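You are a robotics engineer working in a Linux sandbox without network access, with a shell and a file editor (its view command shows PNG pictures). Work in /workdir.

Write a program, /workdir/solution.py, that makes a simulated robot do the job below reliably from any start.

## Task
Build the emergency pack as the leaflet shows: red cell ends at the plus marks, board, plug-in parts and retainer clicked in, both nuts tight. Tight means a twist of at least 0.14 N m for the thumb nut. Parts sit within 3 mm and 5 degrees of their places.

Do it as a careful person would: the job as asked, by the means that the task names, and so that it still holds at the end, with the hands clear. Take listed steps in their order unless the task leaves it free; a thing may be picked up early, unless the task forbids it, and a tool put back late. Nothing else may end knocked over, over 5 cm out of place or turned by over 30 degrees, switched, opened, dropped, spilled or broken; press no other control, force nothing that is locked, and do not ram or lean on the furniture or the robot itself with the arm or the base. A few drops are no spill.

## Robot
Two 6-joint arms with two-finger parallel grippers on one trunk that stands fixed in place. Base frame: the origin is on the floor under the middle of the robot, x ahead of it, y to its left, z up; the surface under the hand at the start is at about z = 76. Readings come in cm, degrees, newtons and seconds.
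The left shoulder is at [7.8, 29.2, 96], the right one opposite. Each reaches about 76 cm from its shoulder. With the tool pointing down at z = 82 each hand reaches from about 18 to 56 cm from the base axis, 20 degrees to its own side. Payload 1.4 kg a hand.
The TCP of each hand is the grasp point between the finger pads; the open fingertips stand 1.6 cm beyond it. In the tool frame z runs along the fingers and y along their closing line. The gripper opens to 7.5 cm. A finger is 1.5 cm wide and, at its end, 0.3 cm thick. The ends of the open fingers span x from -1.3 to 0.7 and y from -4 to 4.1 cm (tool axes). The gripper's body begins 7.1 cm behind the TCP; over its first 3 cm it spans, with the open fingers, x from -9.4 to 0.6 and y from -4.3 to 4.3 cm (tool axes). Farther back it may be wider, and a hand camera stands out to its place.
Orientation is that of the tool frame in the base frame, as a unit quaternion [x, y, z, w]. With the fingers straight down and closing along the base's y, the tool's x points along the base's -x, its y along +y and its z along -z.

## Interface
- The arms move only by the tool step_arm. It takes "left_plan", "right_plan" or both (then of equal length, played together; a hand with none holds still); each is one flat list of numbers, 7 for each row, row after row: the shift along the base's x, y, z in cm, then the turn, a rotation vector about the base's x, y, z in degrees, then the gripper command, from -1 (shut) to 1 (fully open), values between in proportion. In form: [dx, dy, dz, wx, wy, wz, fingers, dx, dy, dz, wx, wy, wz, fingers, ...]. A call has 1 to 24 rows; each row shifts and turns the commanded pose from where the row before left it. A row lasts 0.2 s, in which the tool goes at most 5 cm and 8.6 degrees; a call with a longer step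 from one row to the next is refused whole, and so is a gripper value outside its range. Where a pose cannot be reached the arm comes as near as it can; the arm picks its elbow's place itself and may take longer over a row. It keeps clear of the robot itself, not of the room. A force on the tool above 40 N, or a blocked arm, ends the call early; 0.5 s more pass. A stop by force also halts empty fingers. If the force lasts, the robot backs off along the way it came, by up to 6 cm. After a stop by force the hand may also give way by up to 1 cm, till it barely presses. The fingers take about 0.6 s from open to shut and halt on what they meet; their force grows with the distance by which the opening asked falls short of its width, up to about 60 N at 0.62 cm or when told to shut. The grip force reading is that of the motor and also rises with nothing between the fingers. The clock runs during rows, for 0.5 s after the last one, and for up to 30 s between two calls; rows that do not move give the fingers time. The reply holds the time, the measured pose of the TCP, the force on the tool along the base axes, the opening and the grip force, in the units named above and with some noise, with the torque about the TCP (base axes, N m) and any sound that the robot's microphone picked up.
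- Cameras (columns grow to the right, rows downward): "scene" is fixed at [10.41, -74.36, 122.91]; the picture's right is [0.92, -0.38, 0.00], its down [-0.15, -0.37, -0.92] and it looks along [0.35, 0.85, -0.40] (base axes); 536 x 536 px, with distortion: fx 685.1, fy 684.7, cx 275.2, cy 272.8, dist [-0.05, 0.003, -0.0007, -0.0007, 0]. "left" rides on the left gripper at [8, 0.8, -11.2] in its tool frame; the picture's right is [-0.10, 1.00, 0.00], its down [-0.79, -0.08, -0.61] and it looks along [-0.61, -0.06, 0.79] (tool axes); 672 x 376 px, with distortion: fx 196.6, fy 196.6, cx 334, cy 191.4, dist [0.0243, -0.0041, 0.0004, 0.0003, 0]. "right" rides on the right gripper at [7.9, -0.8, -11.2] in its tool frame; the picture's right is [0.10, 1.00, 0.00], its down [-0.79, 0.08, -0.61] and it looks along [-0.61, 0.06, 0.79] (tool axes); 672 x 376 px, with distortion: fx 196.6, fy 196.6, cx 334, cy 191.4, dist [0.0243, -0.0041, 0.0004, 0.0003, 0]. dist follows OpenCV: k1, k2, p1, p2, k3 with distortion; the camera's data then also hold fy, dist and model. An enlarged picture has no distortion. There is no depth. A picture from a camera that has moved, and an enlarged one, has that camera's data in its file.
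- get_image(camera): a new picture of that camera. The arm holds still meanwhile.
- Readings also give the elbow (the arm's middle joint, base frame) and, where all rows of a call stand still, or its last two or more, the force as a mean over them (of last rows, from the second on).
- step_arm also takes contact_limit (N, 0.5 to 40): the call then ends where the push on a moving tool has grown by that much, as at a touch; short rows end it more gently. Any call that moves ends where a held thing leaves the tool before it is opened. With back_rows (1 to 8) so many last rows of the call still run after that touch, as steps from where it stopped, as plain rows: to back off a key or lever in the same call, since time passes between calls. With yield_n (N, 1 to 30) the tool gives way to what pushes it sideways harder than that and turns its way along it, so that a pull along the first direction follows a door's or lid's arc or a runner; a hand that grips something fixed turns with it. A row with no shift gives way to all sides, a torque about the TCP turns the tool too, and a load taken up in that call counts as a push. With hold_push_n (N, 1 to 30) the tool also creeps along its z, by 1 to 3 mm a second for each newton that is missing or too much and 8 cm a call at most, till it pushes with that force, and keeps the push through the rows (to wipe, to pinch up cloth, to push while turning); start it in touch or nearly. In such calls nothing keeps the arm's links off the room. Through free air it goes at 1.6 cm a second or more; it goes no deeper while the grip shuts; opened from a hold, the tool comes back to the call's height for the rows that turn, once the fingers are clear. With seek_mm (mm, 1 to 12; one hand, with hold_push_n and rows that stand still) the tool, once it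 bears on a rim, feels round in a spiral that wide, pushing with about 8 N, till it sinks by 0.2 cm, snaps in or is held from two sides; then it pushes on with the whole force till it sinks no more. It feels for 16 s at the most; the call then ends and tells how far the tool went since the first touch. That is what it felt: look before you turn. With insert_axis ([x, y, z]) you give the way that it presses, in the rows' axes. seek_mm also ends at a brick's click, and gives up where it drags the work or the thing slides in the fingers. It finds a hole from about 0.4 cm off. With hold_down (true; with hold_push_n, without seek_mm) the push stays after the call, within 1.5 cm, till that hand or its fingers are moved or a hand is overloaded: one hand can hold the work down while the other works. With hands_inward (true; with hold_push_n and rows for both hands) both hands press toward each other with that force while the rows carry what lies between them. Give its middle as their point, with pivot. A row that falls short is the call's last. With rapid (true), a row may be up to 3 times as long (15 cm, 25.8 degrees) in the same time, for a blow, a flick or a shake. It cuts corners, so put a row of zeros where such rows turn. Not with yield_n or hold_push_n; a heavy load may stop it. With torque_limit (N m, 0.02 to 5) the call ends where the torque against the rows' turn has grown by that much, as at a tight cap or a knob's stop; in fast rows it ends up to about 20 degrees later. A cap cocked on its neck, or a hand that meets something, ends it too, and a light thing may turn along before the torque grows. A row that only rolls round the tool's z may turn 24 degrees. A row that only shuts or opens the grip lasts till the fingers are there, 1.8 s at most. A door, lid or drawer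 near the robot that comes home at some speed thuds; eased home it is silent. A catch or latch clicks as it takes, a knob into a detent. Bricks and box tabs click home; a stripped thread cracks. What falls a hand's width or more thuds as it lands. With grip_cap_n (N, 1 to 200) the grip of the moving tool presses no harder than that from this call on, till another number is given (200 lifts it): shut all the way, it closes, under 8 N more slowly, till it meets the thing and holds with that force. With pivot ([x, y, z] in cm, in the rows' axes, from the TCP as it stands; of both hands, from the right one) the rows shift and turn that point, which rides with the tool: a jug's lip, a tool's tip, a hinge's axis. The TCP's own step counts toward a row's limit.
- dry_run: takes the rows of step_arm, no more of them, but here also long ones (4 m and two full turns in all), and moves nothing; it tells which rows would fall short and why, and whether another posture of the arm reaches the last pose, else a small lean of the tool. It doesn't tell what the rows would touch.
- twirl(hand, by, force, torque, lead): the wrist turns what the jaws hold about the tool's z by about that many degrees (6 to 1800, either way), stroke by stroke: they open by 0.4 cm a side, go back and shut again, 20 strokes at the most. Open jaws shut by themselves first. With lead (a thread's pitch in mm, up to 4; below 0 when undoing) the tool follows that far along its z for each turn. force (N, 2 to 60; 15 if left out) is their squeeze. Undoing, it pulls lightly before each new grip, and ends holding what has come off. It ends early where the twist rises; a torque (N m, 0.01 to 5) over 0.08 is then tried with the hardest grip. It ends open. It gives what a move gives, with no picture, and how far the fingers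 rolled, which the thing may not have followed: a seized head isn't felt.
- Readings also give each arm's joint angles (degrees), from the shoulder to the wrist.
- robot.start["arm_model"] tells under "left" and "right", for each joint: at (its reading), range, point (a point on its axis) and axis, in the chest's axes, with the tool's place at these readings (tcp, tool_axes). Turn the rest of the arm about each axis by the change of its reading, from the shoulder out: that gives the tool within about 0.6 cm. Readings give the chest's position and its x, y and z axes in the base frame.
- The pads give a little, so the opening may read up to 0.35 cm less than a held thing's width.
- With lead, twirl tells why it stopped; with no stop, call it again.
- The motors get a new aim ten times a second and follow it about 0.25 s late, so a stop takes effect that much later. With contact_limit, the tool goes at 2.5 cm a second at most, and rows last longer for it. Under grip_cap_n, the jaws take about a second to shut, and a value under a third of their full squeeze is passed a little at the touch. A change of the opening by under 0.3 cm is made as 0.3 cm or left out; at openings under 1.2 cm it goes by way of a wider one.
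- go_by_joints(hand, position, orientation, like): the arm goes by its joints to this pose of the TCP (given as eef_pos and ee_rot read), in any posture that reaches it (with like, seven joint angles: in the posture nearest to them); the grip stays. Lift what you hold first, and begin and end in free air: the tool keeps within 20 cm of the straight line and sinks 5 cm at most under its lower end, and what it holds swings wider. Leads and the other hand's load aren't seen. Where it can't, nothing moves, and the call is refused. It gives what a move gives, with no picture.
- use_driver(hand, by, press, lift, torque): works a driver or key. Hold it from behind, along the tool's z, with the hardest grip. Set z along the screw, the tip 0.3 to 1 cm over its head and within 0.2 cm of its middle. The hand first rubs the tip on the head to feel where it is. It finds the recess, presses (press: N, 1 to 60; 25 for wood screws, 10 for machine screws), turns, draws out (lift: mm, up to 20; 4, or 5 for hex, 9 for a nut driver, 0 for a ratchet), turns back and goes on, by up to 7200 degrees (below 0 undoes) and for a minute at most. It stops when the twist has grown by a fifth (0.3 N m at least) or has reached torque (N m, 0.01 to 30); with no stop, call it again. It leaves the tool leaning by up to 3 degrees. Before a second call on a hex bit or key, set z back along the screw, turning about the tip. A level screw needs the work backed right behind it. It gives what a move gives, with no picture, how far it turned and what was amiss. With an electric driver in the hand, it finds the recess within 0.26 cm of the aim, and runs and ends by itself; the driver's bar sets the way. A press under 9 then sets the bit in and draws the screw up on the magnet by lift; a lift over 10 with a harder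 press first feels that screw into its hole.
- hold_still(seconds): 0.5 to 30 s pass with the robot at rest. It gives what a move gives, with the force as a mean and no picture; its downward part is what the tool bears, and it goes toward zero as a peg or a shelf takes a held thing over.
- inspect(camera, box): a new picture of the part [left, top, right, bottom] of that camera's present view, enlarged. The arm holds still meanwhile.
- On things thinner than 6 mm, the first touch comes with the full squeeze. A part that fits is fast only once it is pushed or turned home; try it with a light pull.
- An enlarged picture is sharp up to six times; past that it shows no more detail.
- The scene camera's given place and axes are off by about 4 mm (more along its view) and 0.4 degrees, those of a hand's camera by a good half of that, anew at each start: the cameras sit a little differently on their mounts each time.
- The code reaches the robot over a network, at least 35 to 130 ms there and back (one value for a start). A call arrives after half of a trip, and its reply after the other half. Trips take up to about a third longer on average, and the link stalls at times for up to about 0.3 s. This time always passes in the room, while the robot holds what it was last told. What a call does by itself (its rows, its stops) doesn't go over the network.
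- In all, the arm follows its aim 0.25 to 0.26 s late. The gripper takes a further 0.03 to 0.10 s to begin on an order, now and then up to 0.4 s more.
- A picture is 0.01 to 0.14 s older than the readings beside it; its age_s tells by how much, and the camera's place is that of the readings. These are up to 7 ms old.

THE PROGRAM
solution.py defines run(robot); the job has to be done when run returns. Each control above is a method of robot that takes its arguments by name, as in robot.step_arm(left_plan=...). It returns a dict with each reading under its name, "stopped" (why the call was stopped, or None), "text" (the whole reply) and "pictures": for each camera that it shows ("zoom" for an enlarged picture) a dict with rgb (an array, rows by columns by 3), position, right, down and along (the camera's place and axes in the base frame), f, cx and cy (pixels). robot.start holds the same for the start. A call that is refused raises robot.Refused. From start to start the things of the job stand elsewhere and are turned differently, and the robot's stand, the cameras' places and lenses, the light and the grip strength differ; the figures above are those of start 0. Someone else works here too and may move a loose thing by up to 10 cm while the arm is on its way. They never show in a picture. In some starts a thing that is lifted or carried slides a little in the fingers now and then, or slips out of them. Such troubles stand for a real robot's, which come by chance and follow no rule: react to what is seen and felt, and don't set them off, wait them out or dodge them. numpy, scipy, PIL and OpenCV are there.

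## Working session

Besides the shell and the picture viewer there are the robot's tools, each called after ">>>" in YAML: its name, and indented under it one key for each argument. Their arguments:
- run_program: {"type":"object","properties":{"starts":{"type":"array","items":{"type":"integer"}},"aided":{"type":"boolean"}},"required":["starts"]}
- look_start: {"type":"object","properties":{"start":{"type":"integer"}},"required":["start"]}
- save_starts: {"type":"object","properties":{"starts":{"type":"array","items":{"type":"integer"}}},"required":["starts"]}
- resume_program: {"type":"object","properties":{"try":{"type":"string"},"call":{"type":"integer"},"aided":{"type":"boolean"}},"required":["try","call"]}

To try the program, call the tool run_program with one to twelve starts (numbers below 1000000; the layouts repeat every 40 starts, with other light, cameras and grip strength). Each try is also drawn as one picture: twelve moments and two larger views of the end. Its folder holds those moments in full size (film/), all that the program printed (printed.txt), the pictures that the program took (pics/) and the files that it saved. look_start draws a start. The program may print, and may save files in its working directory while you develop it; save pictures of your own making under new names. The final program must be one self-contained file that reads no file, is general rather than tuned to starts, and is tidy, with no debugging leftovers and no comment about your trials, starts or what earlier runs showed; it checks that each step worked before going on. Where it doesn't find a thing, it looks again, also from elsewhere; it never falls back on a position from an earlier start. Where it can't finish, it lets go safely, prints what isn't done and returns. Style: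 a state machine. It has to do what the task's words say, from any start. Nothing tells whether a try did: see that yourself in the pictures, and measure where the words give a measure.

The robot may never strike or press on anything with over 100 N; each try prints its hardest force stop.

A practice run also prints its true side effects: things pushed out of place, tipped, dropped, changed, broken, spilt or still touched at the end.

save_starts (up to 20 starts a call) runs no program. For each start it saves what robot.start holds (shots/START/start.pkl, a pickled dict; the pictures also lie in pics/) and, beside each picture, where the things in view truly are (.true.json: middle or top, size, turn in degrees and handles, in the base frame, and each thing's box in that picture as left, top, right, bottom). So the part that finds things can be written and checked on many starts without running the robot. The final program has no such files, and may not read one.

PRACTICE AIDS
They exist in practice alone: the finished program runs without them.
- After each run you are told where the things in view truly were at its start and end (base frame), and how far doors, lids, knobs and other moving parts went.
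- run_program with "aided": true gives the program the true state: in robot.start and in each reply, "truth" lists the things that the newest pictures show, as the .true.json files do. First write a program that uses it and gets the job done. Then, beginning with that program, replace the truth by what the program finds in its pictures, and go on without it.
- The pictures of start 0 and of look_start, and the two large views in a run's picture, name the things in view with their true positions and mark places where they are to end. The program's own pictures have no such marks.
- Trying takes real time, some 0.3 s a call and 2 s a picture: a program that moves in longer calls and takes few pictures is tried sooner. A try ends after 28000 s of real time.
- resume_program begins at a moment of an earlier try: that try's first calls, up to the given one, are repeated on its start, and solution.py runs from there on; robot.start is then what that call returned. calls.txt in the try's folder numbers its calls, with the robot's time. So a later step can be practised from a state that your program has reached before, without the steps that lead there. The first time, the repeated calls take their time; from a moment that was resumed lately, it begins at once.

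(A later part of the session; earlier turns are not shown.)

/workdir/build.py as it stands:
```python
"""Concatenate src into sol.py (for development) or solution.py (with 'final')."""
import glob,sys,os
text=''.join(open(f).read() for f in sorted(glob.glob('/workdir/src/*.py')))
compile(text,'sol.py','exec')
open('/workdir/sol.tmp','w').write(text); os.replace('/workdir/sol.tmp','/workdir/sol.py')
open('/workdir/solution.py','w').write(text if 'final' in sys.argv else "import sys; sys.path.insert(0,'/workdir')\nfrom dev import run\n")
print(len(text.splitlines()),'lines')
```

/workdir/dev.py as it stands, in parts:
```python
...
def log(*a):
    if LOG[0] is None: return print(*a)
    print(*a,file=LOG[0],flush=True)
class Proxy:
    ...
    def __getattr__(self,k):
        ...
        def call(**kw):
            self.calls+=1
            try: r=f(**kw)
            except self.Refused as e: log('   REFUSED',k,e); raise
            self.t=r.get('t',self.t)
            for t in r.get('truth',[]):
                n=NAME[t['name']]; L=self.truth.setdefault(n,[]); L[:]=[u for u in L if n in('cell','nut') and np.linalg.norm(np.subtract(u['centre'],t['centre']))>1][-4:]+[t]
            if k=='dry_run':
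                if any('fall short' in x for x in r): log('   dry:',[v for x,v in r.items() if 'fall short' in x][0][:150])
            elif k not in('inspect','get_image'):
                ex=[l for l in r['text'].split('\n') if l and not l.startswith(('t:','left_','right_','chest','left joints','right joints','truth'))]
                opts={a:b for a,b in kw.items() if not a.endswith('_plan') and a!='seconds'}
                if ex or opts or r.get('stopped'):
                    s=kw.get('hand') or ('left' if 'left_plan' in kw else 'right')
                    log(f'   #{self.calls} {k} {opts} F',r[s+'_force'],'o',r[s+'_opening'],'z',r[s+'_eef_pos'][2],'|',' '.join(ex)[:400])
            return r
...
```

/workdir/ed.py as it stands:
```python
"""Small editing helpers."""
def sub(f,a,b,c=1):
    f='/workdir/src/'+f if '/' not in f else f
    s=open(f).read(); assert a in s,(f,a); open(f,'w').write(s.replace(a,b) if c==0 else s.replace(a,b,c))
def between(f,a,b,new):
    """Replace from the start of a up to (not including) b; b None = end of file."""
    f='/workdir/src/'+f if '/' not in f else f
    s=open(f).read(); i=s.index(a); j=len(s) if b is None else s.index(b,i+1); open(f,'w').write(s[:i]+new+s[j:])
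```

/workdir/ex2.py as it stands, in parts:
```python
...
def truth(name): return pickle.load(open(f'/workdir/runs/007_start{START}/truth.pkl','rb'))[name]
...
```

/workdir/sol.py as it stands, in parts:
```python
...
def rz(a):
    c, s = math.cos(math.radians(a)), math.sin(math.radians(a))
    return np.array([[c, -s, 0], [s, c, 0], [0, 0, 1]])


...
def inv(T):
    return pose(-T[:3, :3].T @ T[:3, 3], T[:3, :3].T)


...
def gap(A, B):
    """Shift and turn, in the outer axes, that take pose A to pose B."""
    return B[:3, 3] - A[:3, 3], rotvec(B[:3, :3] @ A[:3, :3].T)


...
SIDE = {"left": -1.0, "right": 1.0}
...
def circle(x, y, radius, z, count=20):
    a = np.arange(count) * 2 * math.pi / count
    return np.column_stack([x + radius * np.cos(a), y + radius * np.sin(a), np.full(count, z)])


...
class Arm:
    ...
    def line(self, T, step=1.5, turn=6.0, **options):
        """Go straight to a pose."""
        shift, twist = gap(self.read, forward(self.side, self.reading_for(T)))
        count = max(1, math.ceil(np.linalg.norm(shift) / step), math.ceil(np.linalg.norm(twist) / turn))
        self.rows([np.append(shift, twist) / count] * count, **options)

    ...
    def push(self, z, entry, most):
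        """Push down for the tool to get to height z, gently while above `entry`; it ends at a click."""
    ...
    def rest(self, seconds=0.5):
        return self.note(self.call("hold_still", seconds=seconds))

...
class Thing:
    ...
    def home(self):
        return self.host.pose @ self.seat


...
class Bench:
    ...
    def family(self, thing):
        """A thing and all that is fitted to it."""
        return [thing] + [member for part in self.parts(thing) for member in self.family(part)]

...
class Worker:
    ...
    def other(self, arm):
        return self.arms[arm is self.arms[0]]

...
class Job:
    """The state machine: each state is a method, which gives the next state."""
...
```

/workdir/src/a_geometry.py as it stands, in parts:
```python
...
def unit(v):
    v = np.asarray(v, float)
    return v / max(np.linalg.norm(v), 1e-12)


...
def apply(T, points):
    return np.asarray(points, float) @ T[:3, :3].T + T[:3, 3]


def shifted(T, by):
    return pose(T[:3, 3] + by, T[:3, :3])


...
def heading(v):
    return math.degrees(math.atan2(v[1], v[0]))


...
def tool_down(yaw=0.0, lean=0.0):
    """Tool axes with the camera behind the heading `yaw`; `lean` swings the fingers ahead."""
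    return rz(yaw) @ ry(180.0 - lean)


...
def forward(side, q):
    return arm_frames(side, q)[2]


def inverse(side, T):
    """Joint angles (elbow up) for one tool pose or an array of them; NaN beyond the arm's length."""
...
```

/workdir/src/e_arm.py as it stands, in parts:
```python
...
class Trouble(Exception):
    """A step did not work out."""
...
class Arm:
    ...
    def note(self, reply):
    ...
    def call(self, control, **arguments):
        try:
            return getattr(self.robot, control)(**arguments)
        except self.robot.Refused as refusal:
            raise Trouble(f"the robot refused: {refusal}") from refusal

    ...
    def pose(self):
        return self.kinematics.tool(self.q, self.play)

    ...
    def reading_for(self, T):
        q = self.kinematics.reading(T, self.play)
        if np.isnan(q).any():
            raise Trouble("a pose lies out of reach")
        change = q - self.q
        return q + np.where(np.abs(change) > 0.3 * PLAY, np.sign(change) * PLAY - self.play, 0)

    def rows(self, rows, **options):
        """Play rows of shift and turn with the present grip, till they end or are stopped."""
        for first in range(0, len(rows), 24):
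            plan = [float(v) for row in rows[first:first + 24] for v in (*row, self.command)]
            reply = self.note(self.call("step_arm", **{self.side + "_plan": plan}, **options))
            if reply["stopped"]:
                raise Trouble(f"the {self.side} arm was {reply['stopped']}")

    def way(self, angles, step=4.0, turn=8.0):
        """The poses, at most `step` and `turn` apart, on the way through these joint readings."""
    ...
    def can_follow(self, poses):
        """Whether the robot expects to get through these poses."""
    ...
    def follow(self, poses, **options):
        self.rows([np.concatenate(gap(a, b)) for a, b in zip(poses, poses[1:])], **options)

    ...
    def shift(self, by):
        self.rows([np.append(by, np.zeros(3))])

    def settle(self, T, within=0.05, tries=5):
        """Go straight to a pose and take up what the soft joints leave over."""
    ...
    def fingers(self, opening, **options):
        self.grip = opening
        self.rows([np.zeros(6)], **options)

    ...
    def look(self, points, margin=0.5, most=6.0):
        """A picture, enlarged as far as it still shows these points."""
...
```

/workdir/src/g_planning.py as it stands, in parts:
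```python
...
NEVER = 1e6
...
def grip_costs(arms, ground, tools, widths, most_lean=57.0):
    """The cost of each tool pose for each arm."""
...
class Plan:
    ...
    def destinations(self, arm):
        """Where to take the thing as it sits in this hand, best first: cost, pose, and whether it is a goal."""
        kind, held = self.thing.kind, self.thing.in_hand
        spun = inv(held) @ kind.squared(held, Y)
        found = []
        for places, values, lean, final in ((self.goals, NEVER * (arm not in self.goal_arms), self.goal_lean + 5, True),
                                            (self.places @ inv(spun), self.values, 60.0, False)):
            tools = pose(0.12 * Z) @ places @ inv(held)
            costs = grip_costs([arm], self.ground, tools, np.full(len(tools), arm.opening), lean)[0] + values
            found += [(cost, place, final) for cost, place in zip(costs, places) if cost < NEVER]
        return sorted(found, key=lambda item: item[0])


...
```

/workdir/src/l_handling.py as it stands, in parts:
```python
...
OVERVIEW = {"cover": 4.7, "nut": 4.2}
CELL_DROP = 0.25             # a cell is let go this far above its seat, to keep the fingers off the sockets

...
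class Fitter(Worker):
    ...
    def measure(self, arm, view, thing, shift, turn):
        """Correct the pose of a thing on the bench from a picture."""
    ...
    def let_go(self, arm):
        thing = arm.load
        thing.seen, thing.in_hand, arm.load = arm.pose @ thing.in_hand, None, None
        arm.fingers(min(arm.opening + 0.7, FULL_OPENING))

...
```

```bash
cd /workdir && cat > tmp/e.py <<'EOF'
from ed import *
sub('e_arm.py','''        """Play rows of shift and turn with the present grip, till they end or are stopped."""
''','''        """Play rows of shift and turn with the present grip; tells whether a torque limit ended them."""
''')
sub('e_arm.py','''            if reply["stopped"]:
                raise Trouble(f"the {self.side} arm was {reply['stopped']}")
''','''            if reply["stopped"] and "torque_limit" in options:
                return True
            if reply["stopped"]:
                raise Trouble(f"the {self.side} arm was {reply['stopped']}")
        return False
''')
sub('e_arm.py','''        self.rows([np.concatenate(gap(a, b)) for a, b in zip(poses, poses[1:])], **options)''','''        return self.rows([np.concatenate(gap(a, b)) for a, b in zip(poses, poses[1:])], **options)''')
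sub('g_planning.py','''            found += [(cost, place, final)''','''            if final and kind.name == "nut":
                costs += 0.02 * (SIDE[arm.side] * inverse(arm.side, tools)[:, 5] + 180) - 1.2 * (costs < NEVER)
            found += [(cost, place, final)''')
open('/workdir/src/l_handling.py','a').write('''
    def sweep(self, arm, nut, tool, way):
        """The poses through which a tool pose can be turned round a nut's stud: clockwise, or back if `way` is -1."""
        turns = np.array([pose(rotation=rz(-way * angle)) for angle in np.arange(0, 181, 7.5)])
        tools = nut.home @ turns @ inv(nut.home) @ tool
        ground = self.bench.ground(self.bench.family(self.bench.case))
        costs = grip_costs([arm], ground, tools, np.full(len(tools), arm.opening))[0]
        free = (costs < NEVER) & (np.abs(inverse(arm.side, tools)[:, 5]) < 105) | (np.arange(len(tools)) < 3)
        for count in range(np.argmin(np.append(free, False)), 1, -3):
            poses = arm.way([arm.reading_for(T) for T in tools[1:count]], turn=8.5)
            if arm.can_follow(poses):
                return poses
        raise Trouble(f"the hand has no room to turn the {nut.name}")

    def sight_seat(self, arm, nut):
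        """Measure the pack at a nut; gives the camera's pose as seen from the nut's seat."""
        view = arm.look(apply(nut.home, circle(0, 0, 3.2, 0, 8)), 0.5)
        self.measure(arm, view, nut.host, 0.3, 1.0)
        return inv(nut.home) @ view.camera

    def start_thread(self, arm, nut):
        """Turn the held nut onto its stud; tells whether a light pull then takes the pack along."""
        arm.follow(self.sweep(arm, nut, shifted(arm.pose, -0.35 * Z), 1), torque_limit=0.3)
        low = self.sight_seat(arm, nut)
        arm.rows([np.append(PULL * Z, np.zeros(3)) / 4] * 4)
        sight, caught, free = (unit(inv(T)[:3, 3]) for T in (self.sight_seat(arm, nut), low, shifted(low, PULL * Z)))
        if sight @ caught < sight @ free:
            return False
        arm.shift(-0.7 * PULL * Z)
        return True

    def stroke(self, arm, nut):
        """Give a nut a turn with a grip so light that it slips at the end; tells whether the nut grew stiff."""
        arm.fingers(NUT_WIDTH + 1.6)
        self.sight_seat(arm, nut)
        tool = nut.home @ pose(NUT_GRIP * Z, tool_down(heading((inv(nut.home) @ arm.pose)[:3, 1]) - 90))
        arm.follow(self.sweep(arm, nut, shifted(tool, 0.2 * Z), -1))
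        tool = nut.home @ pose(NUT_GRIP * Z, tool_down(heading((inv(nut.home) @ arm.pose)[:3, 1]) - 90))
        arm.settle(tool, 0.1, 2)
        arm.fingers(0.0, grip_cap_n=10)
        if abs(arm.opening - NUT_WIDTH) > 0.3:
            raise Trouble(f"the {nut.name} is not on its stud")
        return arm.follow(self.sweep(arm, nut, tool, 1), torque_limit=0.1)
''')
sub('l_handling.py','''CELL_DROP = 0.25 ''','''NUT_WIDTH, NUT_GRIP = 2.16, 2.15     # the height above the cover at which the tool turns a nut
PULL = 0.9                   # how far a nut is pulled to try its thread
CELL_DROP = 0.25 ''')
EOF
PYTHONPATH=. python3 tmp/e.py; python3 build.py
python3 - <<'EOF'
import re
s=open('/workdir/dev.py').read()
s=s.replace("""'o',r[s+'_opening'],'z',r[s+'_eef_pos'][2],'|',""","""'M',r[s+'_ft_torque'][2],'o',r[s+'_opening'],'z',r[s+'_eef_pos'][2],'|',r.get('stopped') or '','|',""")
open('/workdir/dev.py','w').write(s)
EOF
cat > tmp/h.py <<'EOF'
def screw(self):
    arm,nut,w=self.arm,self.thing,self.worker
    def st(tag):
        n=min(r.truth['nut'][-2:],key=lambda t:np.linalg.norm(t['centre']-nut.home[:3,3])); c=r.truth['case'][0]
        log('  ',tag,'tool',apply(inv(nut.home),arm.pose[:3,3]),'q6',arm.q[5].round(),'t',r.t,'| true',n['centre'],n['yaw'],n['tilt'],c['centre'],c['yaw'],c['tilt'])
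    st('start')
    ok=w.start_thread(arm,nut); st(f'caught {ok}')
    if not ok: return None
    w.let_go(arm); nut.fitted=True
    for k in range(24):
        out=w.stroke(arm,nut); st(f'stroke {k} {out}')
        if out and k>6: break
    arm.fingers(3.5,grip_cap_n=200)
    for k in range(2):
        rep=arm.note(arm.call('twirl',hand=arm.side,by=200,force=15,torque=0.2,lead=0.8)); log({k:v for k,v in rep.items() if not k.startswith(('left_','right_','truth','pictures','chest','text'))},rep['text'][:300]); w.sight_seat(arm,nut); st('twirled')
    return None
Job.screw=screw
EOF
```

```text
2693 lines
```

>>> resume_program:
  try: "025_start0"
  call: 1515
  aided: true

```text
start 0: the program ran to its end; ended at 2017 s after 129 calls; force stops 0; side effects: em cover is still touched; picture: runs/027_start0/film.png
truly, at the start (base frame, cm): pack case middle [39.2, 5.8, 78.5], turned -90.0 degrees; battery cell middle [28.8, -13.8, 77.0], turned -136.0 degrees; battery cell middle [32.8, -20.2, 77.3], turned 76.0 degrees; battery cell middle [47.4, -28.1, 76.7], turned -54.0 degrees; pack cover middle [23.3, 9.3, 77.3], turned 94.0 degrees; control board middle [51.4, -9.4, 77.0], turned 81.0 degrees; fuse carrier middle [46.2, 42.2, 77.1], turned -42.0 degrees; current selector middle [24.9, 32.3, 76.6], turned 60.0 degrees; test button middle [51.8, 4.7, 76.5], turned -12.0 degrees; lamp terminal middle [30.6, 19.8, 76.5], turned -35.0 degrees; mains terminal middle [29.5, 31.7, 76.5], turned -156.0 degrees; cell retainer middle [38.3, 32.8, 77.5], turned 163.0 degrees; thumb nut middle [31.4, -0.1, 76.6], turned -91.0 degrees; thumb nut middle [22.3, -11.1, 76.6], turned -122.0 degrees; cell rest middle [29.9, -22.1, 76.8], turned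 -81.0 degrees; kitting block middle [43.8, 35.4, 76.6], turned -117.0 degrees
truly, at the end (base frame, cm): pack case middle [38.9, 6.2, 78.5], turned -90.0 degrees; pack cover middle [38.8, 6.1, 78.7], turned -90.0 degrees; control board middle [38.9, 1.8, 77.7], turned -90.0 degrees; test button middle [38.9, -0.2, 78.6], turned 90.0 degrees; thumb nut middle [38.9, -6.5, 80.6], turned -113.0 degrees; thumb nut middle [22.3, -11.1, 76.6], turned -122.0 degrees; cell rest middle [29.9, -22.0, 76.8], turned -81.0 degrees; kitting block middle [43.8, 35.4, 76.6], turned -117.0 degrees; leaflet middle [69.0, 6.9, 89.3], turned -87.0 degrees
```

```bash
cd /workdir; cut -c1-330 runs/027_start0/log.txt | grep -v '^left_\|^right_\|^chest\|grip_cap' | tail -90
```

```text
resumed /workdir/runs/025_start0/st/1515_CARRY.pkl State.CARRY
[1515] t=1650 cpu=1 CARRY nut 1
  hover right [40.34 -6.77 81.72] lean/y (1, -120) q [  40.   35.   96.   48.   91. -110.]
[1518] t=1656 cpu=1 INSERT nut 1
    1 held_nut 1 s0.81 n74 sw-0.018 moved [-0.01  0.01 -0.01] [ 0.  -0.3 -0. ]
      held err [ 1.01  0.04 -0.02] (true yaw -1.0 tilt 1)
    2 case s0.76 n190 sw0.005 moved [-0.1   0.07  0.16] [-0.3 -0.7  0.4]
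    3 stud [12.63  0.07  3.9 ]
    4 held_nut 1 s0.73 n84 sw-0.015 moved [ 0.   -0.01  0.02] [0.1 0.5 0. ]
      held err [ 1.05  0.01 -0.04] (true yaw 0.0 tilt 3)
    5 case s0.75 n174 sw0.005 moved [ 0.14 -0.08 -0.07] [-0.3 -0.6 -0.1]
   descend 1.40:-1 1.26:-1 1.12:-1 1.05:1 0.81:-0 0.63:-0 0.57:3 0.56:5 0.53:8 0.61:2
   entered 0.31
[1539] t=1675 cpu=3 SCREW nut 1
   start tool [ 0.02 -0.07  2.14] q6 -106.0 t 1675.0 | true [39.4, -6.6, 81.1] 0.0 0 [39.2, 6.1, 78.5] -89.0 0
   #1541 step_arm {'torque_limit': 0.3} F [1.5, 0.6, 8.7] M 0.03 o 2.06 z 82.04 |  | 
    6 case s0.90 n65 sw-0.000 moved [-0.17  0.03 -0.03] [ 0.5  1.1 -0. ]
    7 case s0.88 n69 sw0.003 moved [ 0.05 -0.01  0.09] [-0.1  0.  -0.1]
   caught True tool [-0.    0.01  2.06] q6 62.0 t 1684.6 | true [39.4, -6.6, 81.1] 179.0 0 [39.2, 6.1, 78.5] -89.0 0
    8 case s0.63 n131 sw0.000 moved [-0.04  0.02  0.  ] [0.2 0.1 0. ]
   #1553 step_arm {'torque_limit': 0.1} F [-1.3, -1.7, 0.1] M 0.04 o 2.1 z 82.09 |  | 
   stroke 0 False tool [0.07 0.03 2.16] q6 69.0 t 1702.3 | true [39.4, -6.6, 81.0] 9.0 0 [39.2, 6.1, 78.5] -89.0 0
    9 case s0.62 n149 sw0.001 moved [ 0.04 -0.01  0.02] [ 0.1 -0.1 -0.1]
   #1561 step_arm {'torque_limit': 0.1} F [1.5, 0.6, 3.2] M 0.03 o 2.1 z 82.13 |  | 
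   stroke 1 False tool [-0.01  0.02  2.2 ] q6 69.0 t 1718.5 | true [39.4, -6.6, 81.0] -170.0 0 [39.2, 6.1, 78.5] -89.0 0
    10 case s0.62 n143 sw0.001 moved [-0.07  0.08  0.05] [-0.  -0.1  0.2]
   #1568 step_arm {'torque_limit': 0.1} F [3.4, 1.2, 3.8] M 0.03 o 2.1 z 82.26 |  | 
   stroke 2 False tool [0.06 0.05 2.28] q6 69.0 t 1734.0 | true [39.4, -6.5, 81.0] 10.0 0 [39.2, 6.2, 78.5] -89.0 0
    11 case s0.60 n144 sw-0.001 moved [-0.04 -0.03 -0.04] [0.1 0.  0. ]
   #1575 step_arm {'torque_limit': 0.1} F [-2.4, -1.6, 1.4] M 0.03 o 2.1 z 82.1 |  | 
   stroke 3 False tool [-0.01  0.06  2.18] q6 70.0 t 1751.2 | true [39.4, -6.5, 80.9] -170.0 0 [39.2, 6.2, 78.5] -89.0 0
    12 case s0.59 n143 sw-0.001 moved [-0.1   0.08 -0.03] [-0.   0.1  0.2]
   #1583 step_arm {'torque_limit': 0.1} F [2.8, 0.7, 4.5] M 0.07 o 2.06 z 82.09 |  | 
   stroke 4 False tool [0.04 0.08 2.2 ] q6 71.0 t 1767.5 | true [39.4, -6.5, 80.9] 9.0 0 [39.2, 6.2, 78.5] -89.0 0
    13 case s0.60 n144 sw-0.001 moved [-0.01 -0.04 -0.04] [-0.1  0.   0. ]
   #1590 step_arm {'torque_limit': 0.1} F [4.6, 2.0, 3.6] M 0.04 o 2.1 z 82.12 |  | 
   stroke 5 False tool [0.05 0.11 2.25] q6 70.0 t 1784.0 | true [39.4, -6.5, 80.8] -171.0 0 [39.2, 6.2, 78.5] -89.0 0
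    14 case s0.61 n150 sw0.001 moved [-0.01  0.04  0.02] [-0.  -0.1  0. ]
   #1599 step_arm {'torque_limit': 0.1} F [-3.8, -1.7, 0.0] M 0.04 o 2.06 z 82.08 |  | 
   stroke 6 False tool [0.1  0.13 2.19] q6 70.0 t 1802.5 | true [39.4, -6.5, 80.8] 9.0 0 [39.1, 6.2, 78.5] -89.0 0
    15 case s0.63 n152 sw0.001 moved [ 0.07 -0.04  0.02] [ 0.2  0.1 -0.2]
   #1608 step_arm {'torque_limit': 0.1} F [1.5, 0.3, 1.2] M 0.02 o 2.1 z 82.04 |  | 
   stroke 7 False tool [-0.01  0.05  2.16] q6 71.0 t 1819.1 | true [39.4, -6.5, 80.8] -171.0 0 [39.1, 6.2, 78.5] -89.0 0
    16 case s0.68 n136 sw0.001 moved [-0.1   0.11  0.03] [-0.1 -0.   0.2]
   #1615 step_arm {'torque_limit': 0.1} F [-0.6, -1.1, 3.0] M 0.04 o 2.1 z 82.17 |  | 
   stroke 8 False tool [-0.    0.02  2.23] q6 71.0 t 1834.6 | true [39.4, -6.5, 80.7] 9.0 0 [39.1, 6.2, 78.5] -89.0 0
    17 case s0.69 n143 sw-0.001 moved [-0.01 -0.05 -0.03] [0.  0.  0.1]
   #1622 step_arm {'torque_limit': 0.1} F [4.5, 1.7, 1.6] M 0.05 o 2.1 z 82.15 |  | 
   stroke 9 False tool [0.12 0.2  2.24] q6 71.0 t 1850.1 | true [39.4, -6.5, 80.7] -172.0 0 [39.1, 6.2, 78.5] -89.0 0
    18 case s0.72 n148 sw-0.000 moved [ 0.01  0.01 -0.  ] [-0.1  0.  -0.1]
   #1631 step_arm {'torque_limit': 0.1} F [3.4, 1.8, 2.5] M 0.07 o 2.1 z 82.08 |  | 
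   stroke 10 False tool [0.13 0.16 2.16] q6 71.0 t 1868.5 | true [39.3, -6.5, 80.6] 9.0 0 [39.1, 6.2, 78.5] -89.0 0
    19 case s0.76 n151 sw-0.001 moved [-0.01 -0.01 -0.02] [ 0.   0.  -0.1]
   #1639 step_arm {'torque_limit': 0.1} F [-0.6, -0.8, 0.1] M 0.04 o 2.1 z 82.16 | stopped in row 9 (right hand): the torque grew by the amount asked; the commanded pose is now the measured one | stopped in row 9 (right hand): the torque grew by the amount asked; the commanded pose is now the measured one
   stroke 11 True tool [-0.12  0.11  2.2 ] q6 -40.0 t 1883.9 | true [39.3, -6.5, 80.6] -48.0 0 [39.1, 6.2, 78.5] -89.0 0
   #1641 twirl {'hand': 'right', 'by': 200, 'force': 15, 'torque': 0.2, 'lead': 0.8} F [-0.1, -0.3, -0.3] M 0.01 o 7.49 z 81.91 |  | fingers rolled: 200.0 strokes: 4
{'stopped': None, 't': 1942.2, 'fingers rolled': 200.0, 'strokes': 4} t: 1942.2
    20 case s0.63 n211 sw-0.000 moved [-0.1  -0.08 -0.02] [ 0.1 -0.1 -0.7]
   twirled tool [-0.1   0.18  1.96] q6 13.0 t 1942.2 | true [39.1, -6.5, 80.6] -107.0 0 [39.0, 6.2, 78.5] -90.0 0
   #1643 twirl {'hand': 'right', 'by': 200, 'force': 15, 'torque': 0.2, 'lead': 0.8} F [0.9, 0.8, -0.4] M 0.05 o 7.49 z 81.66 |  | fingers rolled: 186.0 strokes: 3
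{'stopped': None, 't': 2017.3, 'fingers rolled': 186.0, 'strokes': 3} t: 2017.3
    21 case s0.82 n123 sw0.001 moved [-0.12  0.09  0.05] [ 0.1  0.2 -0.4]
   twirled tool [ 0.18 -0.03  1.76] q6 61.0 t 2017.3 | true [38.9, -6.5, 80.6] -113.0 0 [38.9, 6.2, 78.5] -90.0 0
END calls 1644 t=2017 cpu=17 real=637
```

```bash
cd /workdir && cat > tmp/h.py <<'EOF'
def screw(self):
    arm,nut,w=self.arm,self.thing,self.worker
    arm.note(r.start); r.calls=1639; nut.in_hand=None; arm.load=None; nut.fitted=True; arm.grip=3.6
    def st(tag,look=True):
        rep=arm.rest(); M=rep[arm.side+'_ft_torque']; s=''
        if look:
            arm.look(apply(nut.home,circle(0,0,3.2,0,8)),0.5)
            n=min(r.truth['nut'][-2:],key=lambda t:np.linalg.norm(t['centre']-nut.home[:3,3])); c=r.truth['case'][0]; s=f"| true {n['centre']} {n['yaw']} case {c['centre']} {c['yaw']}"
        log('  ',tag,'yaw',round(heading(arm.pose[:,1]),1),'M',M,'F',arm.force,'left M',rep['left_ft_torque'][2],rep['left_force'],s)
    arm.fingers(3.6,grip_cap_n=200); w.sight_seat(arm,nut); st('open')
    tool=nut.home@pose(NUT_GRIP*Z,tool_down(heading((inv(nut.home)@arm.pose)[:3,1])-90))
    arm.settle(tool,0.1,2); st('settled',False); arm.fingers(0.0); st('shut')
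    for k in range(1,34):
        T=nut.home@pose(rotation=rz(-4*k))@inv(nut.home)@tool
        arm.line(T); st(f'{4*k}',k%2==0)
    return None
Job.screw=screw
EOF
echo "{'hook':'/workdir/tmp/h.py','limit':1500,'resume':'/workdir/runs/027_start0/st/1539_SCREW.pkl'}" > cfg.txt
```

```text
(no output)
```

>>> resume_program:
  try: "027_start0"
  call: 1639
  aided: true

```text
start 0: the program ran to its end; ended at 1958 s after 91 calls; force stops 0; side effects: em cover is still touched; em nut0 is still touched; picture: runs/028_start0/film.png
truly, at the start (base frame, cm): pack case middle [39.2, 5.8, 78.5], turned -90.0 degrees; battery cell middle [28.8, -13.8, 77.0], turned -136.0 degrees; battery cell middle [32.8, -20.2, 77.3], turned 76.0 degrees; battery cell middle [47.4, -28.1, 76.7], turned -54.0 degrees; pack cover middle [23.3, 9.3, 77.3], turned 94.0 degrees; control board middle [51.4, -9.4, 77.0], turned 81.0 degrees; fuse carrier middle [46.2, 42.2, 77.1], turned -42.0 degrees; current selector middle [24.9, 32.3, 76.6], turned 60.0 degrees; test button middle [51.8, 4.7, 76.5], turned -12.0 degrees; lamp terminal middle [30.6, 19.8, 76.5], turned -35.0 degrees; mains terminal middle [29.5, 31.7, 76.5], turned -156.0 degrees; cell retainer middle [38.3, 32.8, 77.5], turned 163.0 degrees; thumb nut middle [31.4, -0.1, 76.6], turned -91.0 degrees; thumb nut middle [22.3, -11.1, 76.6], turned -122.0 degrees; cell rest middle [29.9, -22.1, 76.8], turned -81.0 degrees; kitting block middle [43.8, 35.4, 76.6], turned -117.0 degrees
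truly, at the end (base frame, cm): pack case middle [39.9, 6.2, 78.5], turned -93.0 degrees; pack cover middle [39.8, 6.2, 78.7], turned -93.0 degrees; control board middle [39.7, 1.8, 77.7], turned -93.0 degrees; test button middle [39.6, -0.2, 78.6], turned 87.0 degrees; thumb nut middle [39.3, -6.5, 80.6], turned -179.0 degrees; thumb nut middle [22.3, -11.1, 76.6], turned -122.0 degrees; cell rest middle [29.9, -22.0, 76.8], turned -81.0 degrees; kitting block middle [43.8, 35.4, 76.6], turned -117.0 degrees; leaflet middle [69.0, 6.9, 89.3], turned -87.0 degrees
```

```bash
cd /workdir; cut -c1-230 runs/028_start0/log.txt | tail -60
```

```text
resumed /workdir/runs/027_start0/st/1539_SCREW.pkl State.SCREW
[1539] t=1675 cpu=1 SCREW nut 1
   #1640 step_arm {'grip_cap_n': 200} F [-0.3, -0.3, 0.4] M 0.02 o 3.6 z 82.16 |  | 
    1 case s0.59 n172 sw-0.001 moved [-0.33  0.13 -0.02] [0.4 1.3 0.3]
   open yaw 172.7 M [-0.01, -0.04, -0.01] F [0.07 0.41 0.28] left M -0.02 [0.7, -0.7, 2.3] | true [39.3, -6.5, 80.6] -48.0 case [39.1, 6.2, 78.5] -89.0
   settled yaw 172.7 M [-0.01, -0.01, -0.03] F [ 1.01  1.15 -0.34] left M 0.03 [-0.1, -0.9, 1.5] 
   shut yaw 172.7 M [-0.02, -0.06, 0.04] F [-1.52 -0.86 -0.08] left M 0.01 [-0.4, 0.1, 1.4] | true [39.3, -6.5, 80.6] -48.0 case [39.1, 6.2, 78.5] -89.0
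   4 yaw 169.5 M [-0.03, -0.09, 0.07] F [-2.37 -1.83  0.25] left M 0.01 [0.6, 0.6, 3.5] 
   8 yaw 164.7 M [-0.05, 0.06, 0.08] F [0.98 1.44 0.16] left M 0.0 [-0.3, -0.7, 1.8] | true [39.2, -6.5, 80.6] -56.0 case [39.0, 6.2, 78.5] -89.0
   12 yaw 160.5 M [-0.09, -0.03, 0.12] F [-2.47 -1.48 -0.98] left M -0.01 [0.7, -0.6, 3.2] 
   16 yaw 156.9 M [-0.05, 0.02, 0.07] F [ 0.43  0.76 -0.36] left M -0.02 [0.7, 0.5, 1.4] | true [39.2, -6.4, 80.7] -64.0 case [39.0, 6.2, 78.5] -89.0
   20 yaw 152.9 M [-0.1, 0.05, 0.1] F [-2.22 -0.55 -0.82] left M 0.0 [0.8, 0.3, 1.6] 
   24 yaw 148.8 M [0.0, 0.04, 0.06] F [-1.97 -0.55 -0.04] left M -0.01 [-0.1, 0.1, 1.2] | true [39.3, -6.5, 80.7] -72.0 case [39.1, 6.2, 78.5] -89.0
   28 yaw 144.6 M [0.11, 0.09, 0.08] F [-2.38 -1.74 -0.16] left M 0.0 [0.3, -0.5, 2.8] 
   32 yaw 140.7 M [-0.03, 0.1, 0.07] F [ 1.3   1.87 -0.12] left M -0.01 [-0.4, 0.1, 1.5] | true [39.0, -6.5, 80.6] -80.0 case [39.1, 6.2, 78.5] -90.0
   36 yaw 136.7 M [0.01, 0.06, 0.1] F [-2.3  -1.46 -1.09] left M 0.0 [0.3, 0.0, 2.9] 
   40 yaw 132.6 M [0.02, 0.06, 0.08] F [-1.   -0.47  0.05] left M -0.06 [-0.1, 0.4, 1.7] | true [39.3, -6.5, 80.6] -88.0 case [39.2, 6.2, 78.5] -90.0
   44 yaw 128.9 M [0.13, 0.07, 0.12] F [ 0.2  -0.48 -0.01] left M -0.02 [0.3, 0.1, 2.8] 
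   48 yaw 124.8 M [0.16, 0.12, 0.1] F [1.18 0.43 0.04] left M -0.01 [0.6, -0.3, 2.3] | true [39.2, -6.5, 80.6] -96.0 case [39.2, 6.2, 78.5] -90.0
   52 yaw 120.6 M [0.08, 0.05, 0.11] F [-1.45 -1.31 -0.27] left M 0.0 [-0.1, 0.1, 3.0] 
   56 yaw 117.0 M [0.04, 0.02, 0.09] F [-2.37 -0.85 -0.14] left M 0.01 [0.3, 0.2, 2.6] | true [39.3, -6.5, 80.7] -103.0 case [39.2, 6.2, 78.5] -90.0
   60 yaw 112.7 M [0.16, 0.08, 0.11] F [1.25 0.25 0.11] left M 0.0 [0.9, 0.4, 1.6] 
   64 yaw 108.6 M [0.04, 0.11, 0.11] F [1.46 1.36 0.14] left M 0.01 [0.0, 0.1, 1.8] | true [39.1, -6.5, 80.6] -112.0 case [39.1, 6.2, 78.5] -90.0
   68 yaw 104.6 M [0.0, 0.13, 0.11] F [ 1.69  1.83 -0.21] left M 0.01 [-0.1, -0.3, 2.2] 
   72 yaw 101.1 M [0.21, 0.04, 0.12] F [1.24 0.39 0.11] left M -0.01 [0.7, 0.0, 2.1] | true [39.2, -6.4, 80.7] -120.0 case [39.2, 6.2, 78.5] -90.0
   76 yaw 96.7 M [0.11, 0.09, 0.09] F [-0.2  -0.04 -0.03] left M 0.01 [0.8, 0.8, 1.4] 
   80 yaw 92.9 M [0.3, 0.05, 0.12] F [ 0.79 -0.1   0.14] left M 0.06 [-0.2, 0.7, 2.8] | true [39.2, -6.4, 80.7] -128.0 case [39.2, 6.3, 78.5] -90.0
   84 yaw 88.7 M [0.04, 0.1, 0.11] F [-2.76 -0.47 -0.22] left M 0.0 [0.6, -0.9, 3.0] 
   88 yaw 84.7 M [0.12, 0.1, 0.13] F [1.26 1.29 0.14] left M -0.01 [0.1, 0.5, 1.4] | true [39.1, -6.5, 80.6] -136.0 case [39.7, 6.2, 78.5] -93.0
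   92 yaw 80.9 M [0.26, 0.1, 0.1] F [-1.19 -1.03 -0.05] left M -0.02 [1.1, 0.8, 1.8] 
   96 yaw 76.6 M [0.17, 0.08, 0.14] F [ 1.45  0.31 -0.01] left M 0.0 [0.7, 0.7, 1.1] | true [39.2, -6.5, 80.6] -144.0 case [39.8, 6.2, 78.5] -93.0
   100 yaw 73.2 M [0.27, 0.04, 0.07] F [ 1.46 -0.25 -0.08] left M 0.02 [0.4, 0.9, 2.8] 
   104 yaw 68.3 M [-0.04, 0.16, 0.15] F [-2.47 -0.58 -0.94] left M 0.04 [1.1, 0.0, 2.8] | true [39.1, -6.5, 80.7] -152.0 case [39.8, 6.2, 78.5] -93.0
   108 yaw 64.8 M [0.25, -0.03, 0.12] F [ 1.35 -0.01  0.32] left M 0.01 [1.0, -0.2, 2.7] 
   112 yaw 60.7 M [0.19, -0.08, 0.14] F [-0.9  -1.09  0.07] left M 0.04 [0.5, 1.2, 1.3] | true [39.3, -6.5, 80.6] -159.0 case [39.8, 6.2, 78.5] -93.0
   116 yaw 56.8 M [0.17, -0.05, 0.1] F [-2.09 -1.47  0.03] left M -0.01 [1.1, -1.4, 2.2] 
   120 yaw 52.6 M [0.04, 0.08, 0.15] F [ 1.08  0.78 -0.05] left M 0.0 [0.9, 1.1, 1.3] | true [39.0, -6.5, 80.6] -167.0 case [39.7, 6.2, 78.5] -93.0
   124 yaw 48.9 M [0.21, -0.06, 0.16] F [ 1.24  0.49 -0.14] left M 0.01 [0.5, -0.3, 1.9] 
   128 yaw 44.4 M [0.1, -0.04, 0.21] F [ 1.05  0.17 -0.43] left M 0.03 [0.5, 0.2, 1.8] | true [39.2, -6.4, 80.7] -175.0 case [39.9, 6.2, 78.5] -93.0
   132 yaw 41.1 M [0.12, -0.13, 0.13] F [0.73 0.23 0.3 ] left M -0.01 [0.3, 0.1, 2.5] 
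END calls 1730 t=1958 cpu=3 real=183
```

```bash
cd /workdir && cat > tmp/h.py <<'EOF'
def screw(self):
    arm,nut,w=self.arm,self.thing,self.worker; left=w.other(arm)
    arm.note(r.start); left.note(r.start); r.calls=1639; nut.in_hand=None; arm.load=None; nut.fitted=True; arm.grip=3.6
    def tr():
        arm.look(apply(nut.home,circle(0,0,3.2,0,8)),0.5)
        n=min(r.truth['nut'][-2:],key=lambda t:np.linalg.norm(t['centre']-nut.home[:3,3])); c=r.truth['case'][0]; return f"| true {n['centre']} {n['yaw']} case {c['centre']} {c['yaw']}"
    arm.fingers(3.6,grip_cap_n=200); left.rest(); log('left',left.push(left.pose[2,3],0.9,15))
    for s in range(7):
        arm.fingers(3.8); w.sight_seat(arm,nut)
        tool=nut.home@pose(NUT_GRIP*Z,tool_down(heading((inv(nut.home)@arm.pose)[:3,1])-90))
        arm.follow(w.sweep(arm,nut,shifted(tool,0.2*Z),-1))
        tool=nut.home@pose(NUT_GRIP*Z,tool_down(heading((inv(nut.home)@arm.pose)[:3,1])-90))
        arm.settle(tool,0.1,2); arm.fingers(0.0); Ms=[]
        for k in range(1,11):
            T=nut.home@pose(rotation=rz(-15*k))@inv(nut.home)@tool
            shift,twist=gap(arm.read,forward(arm.side,arm.reading_for(T))); row=[*(shift/2),*(twist/2),-1.0]
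            rep=arm.note(r.step_arm(**{arm.side+'_plan':[float(v) for v in row*2]})); Ms.append(rep[arm.side+'_ft_torque'][2])
        log('  stroke',s,np.array(Ms),'left',rep['left_force'],rep['right_grip_force'],tr())
    return None
Job.screw=screw
EOF
```

```text
(no output)
```

>>> resume_program:
  try: "027_start0"
  call: 1639
  aided: true

```text
start 0: the program ran to its end; ended at 2023 s after 129 calls; force stops 0; side effects: em cover is still touched; em nut0 is still touched; picture: runs/029_start0/film.png
truly, at the start (base frame, cm): pack case middle [39.2, 5.8, 78.5], turned -90.0 degrees; battery cell middle [28.8, -13.8, 77.0], turned -136.0 degrees; battery cell middle [32.8, -20.2, 77.3], turned 76.0 degrees; battery cell middle [47.4, -28.1, 76.7], turned -54.0 degrees; pack cover middle [23.3, 9.3, 77.3], turned 94.0 degrees; control board middle [51.4, -9.4, 77.0], turned 81.0 degrees; fuse carrier middle [46.2, 42.2, 77.1], turned -42.0 degrees; current selector middle [24.9, 32.3, 76.6], turned 60.0 degrees; test button middle [51.8, 4.7, 76.5], turned -12.0 degrees; lamp terminal middle [30.6, 19.8, 76.5], turned -35.0 degrees; mains terminal middle [29.5, 31.7, 76.5], turned -156.0 degrees; cell retainer middle [38.3, 32.8, 77.5], turned 163.0 degrees; thumb nut middle [31.4, -0.1, 76.6], turned -91.0 degrees; thumb nut middle [22.3, -11.1, 76.6], turned -122.0 degrees; cell rest middle [29.9, -22.1, 76.8], turned -81.0 degrees; kitting block middle [43.8, 35.4, 76.6], turned -117.0 degrees
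truly, at the end (base frame, cm): pack case middle [38.8, 6.3, 78.5], turned -90.0 degrees; pack cover middle [38.7, 6.2, 78.7], turned -90.0 degrees; control board middle [38.8, 1.9, 77.7], turned -90.0 degrees; test button middle [38.8, -0.1, 78.6], turned 90.0 degrees; thumb nut middle [38.9, -6.4, 80.6], turned 96.0 degrees; thumb nut middle [22.3, -11.1, 76.6], turned -122.0 degrees; cell rest middle [29.9, -22.0, 76.8], turned -81.0 degrees; kitting block middle [43.8, 35.4, 76.6], turned -117.0 degrees; leaflet middle [69.0, 6.9, 89.3], turned -87.0 degrees
```

```bash
cd /workdir; cut -c1-230 runs/029_start0/log.txt | tail -40
```

```text
resumed /workdir/runs/027_start0/st/1539_SCREW.pkl State.SCREW
[1539] t=1675 cpu=1 SCREW nut 1
   #1640 step_arm {'grip_cap_n': 200} F [-0.3, -0.3, 0.4] M 0.02 o 3.6 z 82.16 |  | 
   push -0.04:3 -0.04:7 -0.06:7 -0.08:11 -0.11:12 -0.12:13 -0.17:19
left 18.75
    1 case s0.66 n161 sw0.001 moved [-0.35  0.18  0.23] [1.5 1.3 0.4]
  stroke 0 [0.12 0.16 0.17 0.17 0.22 0.2  0.18 0.24 0.27 0.28] left [1.6, -1.3, 19.9] 59.8 | true [39.3, -6.5, 80.6] 162.0 case [39.1, 6.2, 78.5] -89.0
    2 case s0.85 n136 sw-0.002 moved [-0.04 -0.03 -0.23] [-0.5 -0.1 -0.2]
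  stroke 1 [0.24 0.43 0.21 0.31 0.36 0.38 0.31 0.34 0.3  0.39] left [1.6, -0.4, 20.9] 60.1 | true [39.2, -6.5, 80.6] 96.0 case [39.0, 6.2, 78.5] -89.0
    3 case s0.85 n139 sw0.000 moved [ 0.02 -0.07  0.  ] [-0.2 -0.2 -0.3]
  stroke 2 [0.31 0.44 0.25 0.32 0.28 0.45 0.27 0.47 0.3  0.53] left [3.0, 0.0, 19.6] 60.4 | true [39.1, -6.5, 80.6] 96.0 case [38.9, 6.2, 78.5] -89.0
    4 case s0.85 n132 sw-0.001 moved [-0.05  0.01 -0.05] [-0.1  0.1 -0.1]
  stroke 3 [0.47 0.19 0.42 0.2  0.43 0.22 0.42 0.2  0.44 0.21] left [0.8, 0.2, 19.4] 60.0 | true [39.0, -6.5, 80.6] 96.0 case [38.9, 6.2, 78.5] -89.0
    5 case s0.83 n131 sw0.001 moved [-0.04  0.02  0.04] [ 0.1 -0.2 -0.1]
  stroke 4 [0.38 0.39 0.38 0.35 0.28 0.33 0.37 0.37 0.34 0.32] left [2.1, 0.0, 20.6] 59.8 | true [39.0, -6.4, 80.6] 96.0 case [38.9, 6.3, 78.5] -90.0
    6 case s0.84 n133 sw0.001 moved [-0.04  0.04  0.03] [ 0.   0.  -0.1]
  stroke 5 [0.32 0.47 0.25 0.43 0.27 0.44 0.29 0.38 0.28 0.45] left [1.6, -1.5, 18.9] 60.5 | true [38.9, -6.4, 80.6] 96.0 case [38.8, 6.3, 78.5] -90.0
    7 case s0.82 n137 sw-0.001 moved [-0.05 -0.05 -0.05] [ 0.   0.1 -0.1]
  stroke 6 [0.49 0.18 0.4  0.21 0.44 0.23 0.42 0.23 0.47 0.2 ] left [1.2, 0.3, 19.0] 59.8 | true [38.9, -6.4, 80.6] 96.0 case [38.8, 6.3, 78.5] -90.0
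END calls 1768 t=2023 cpu=7 real=355
```

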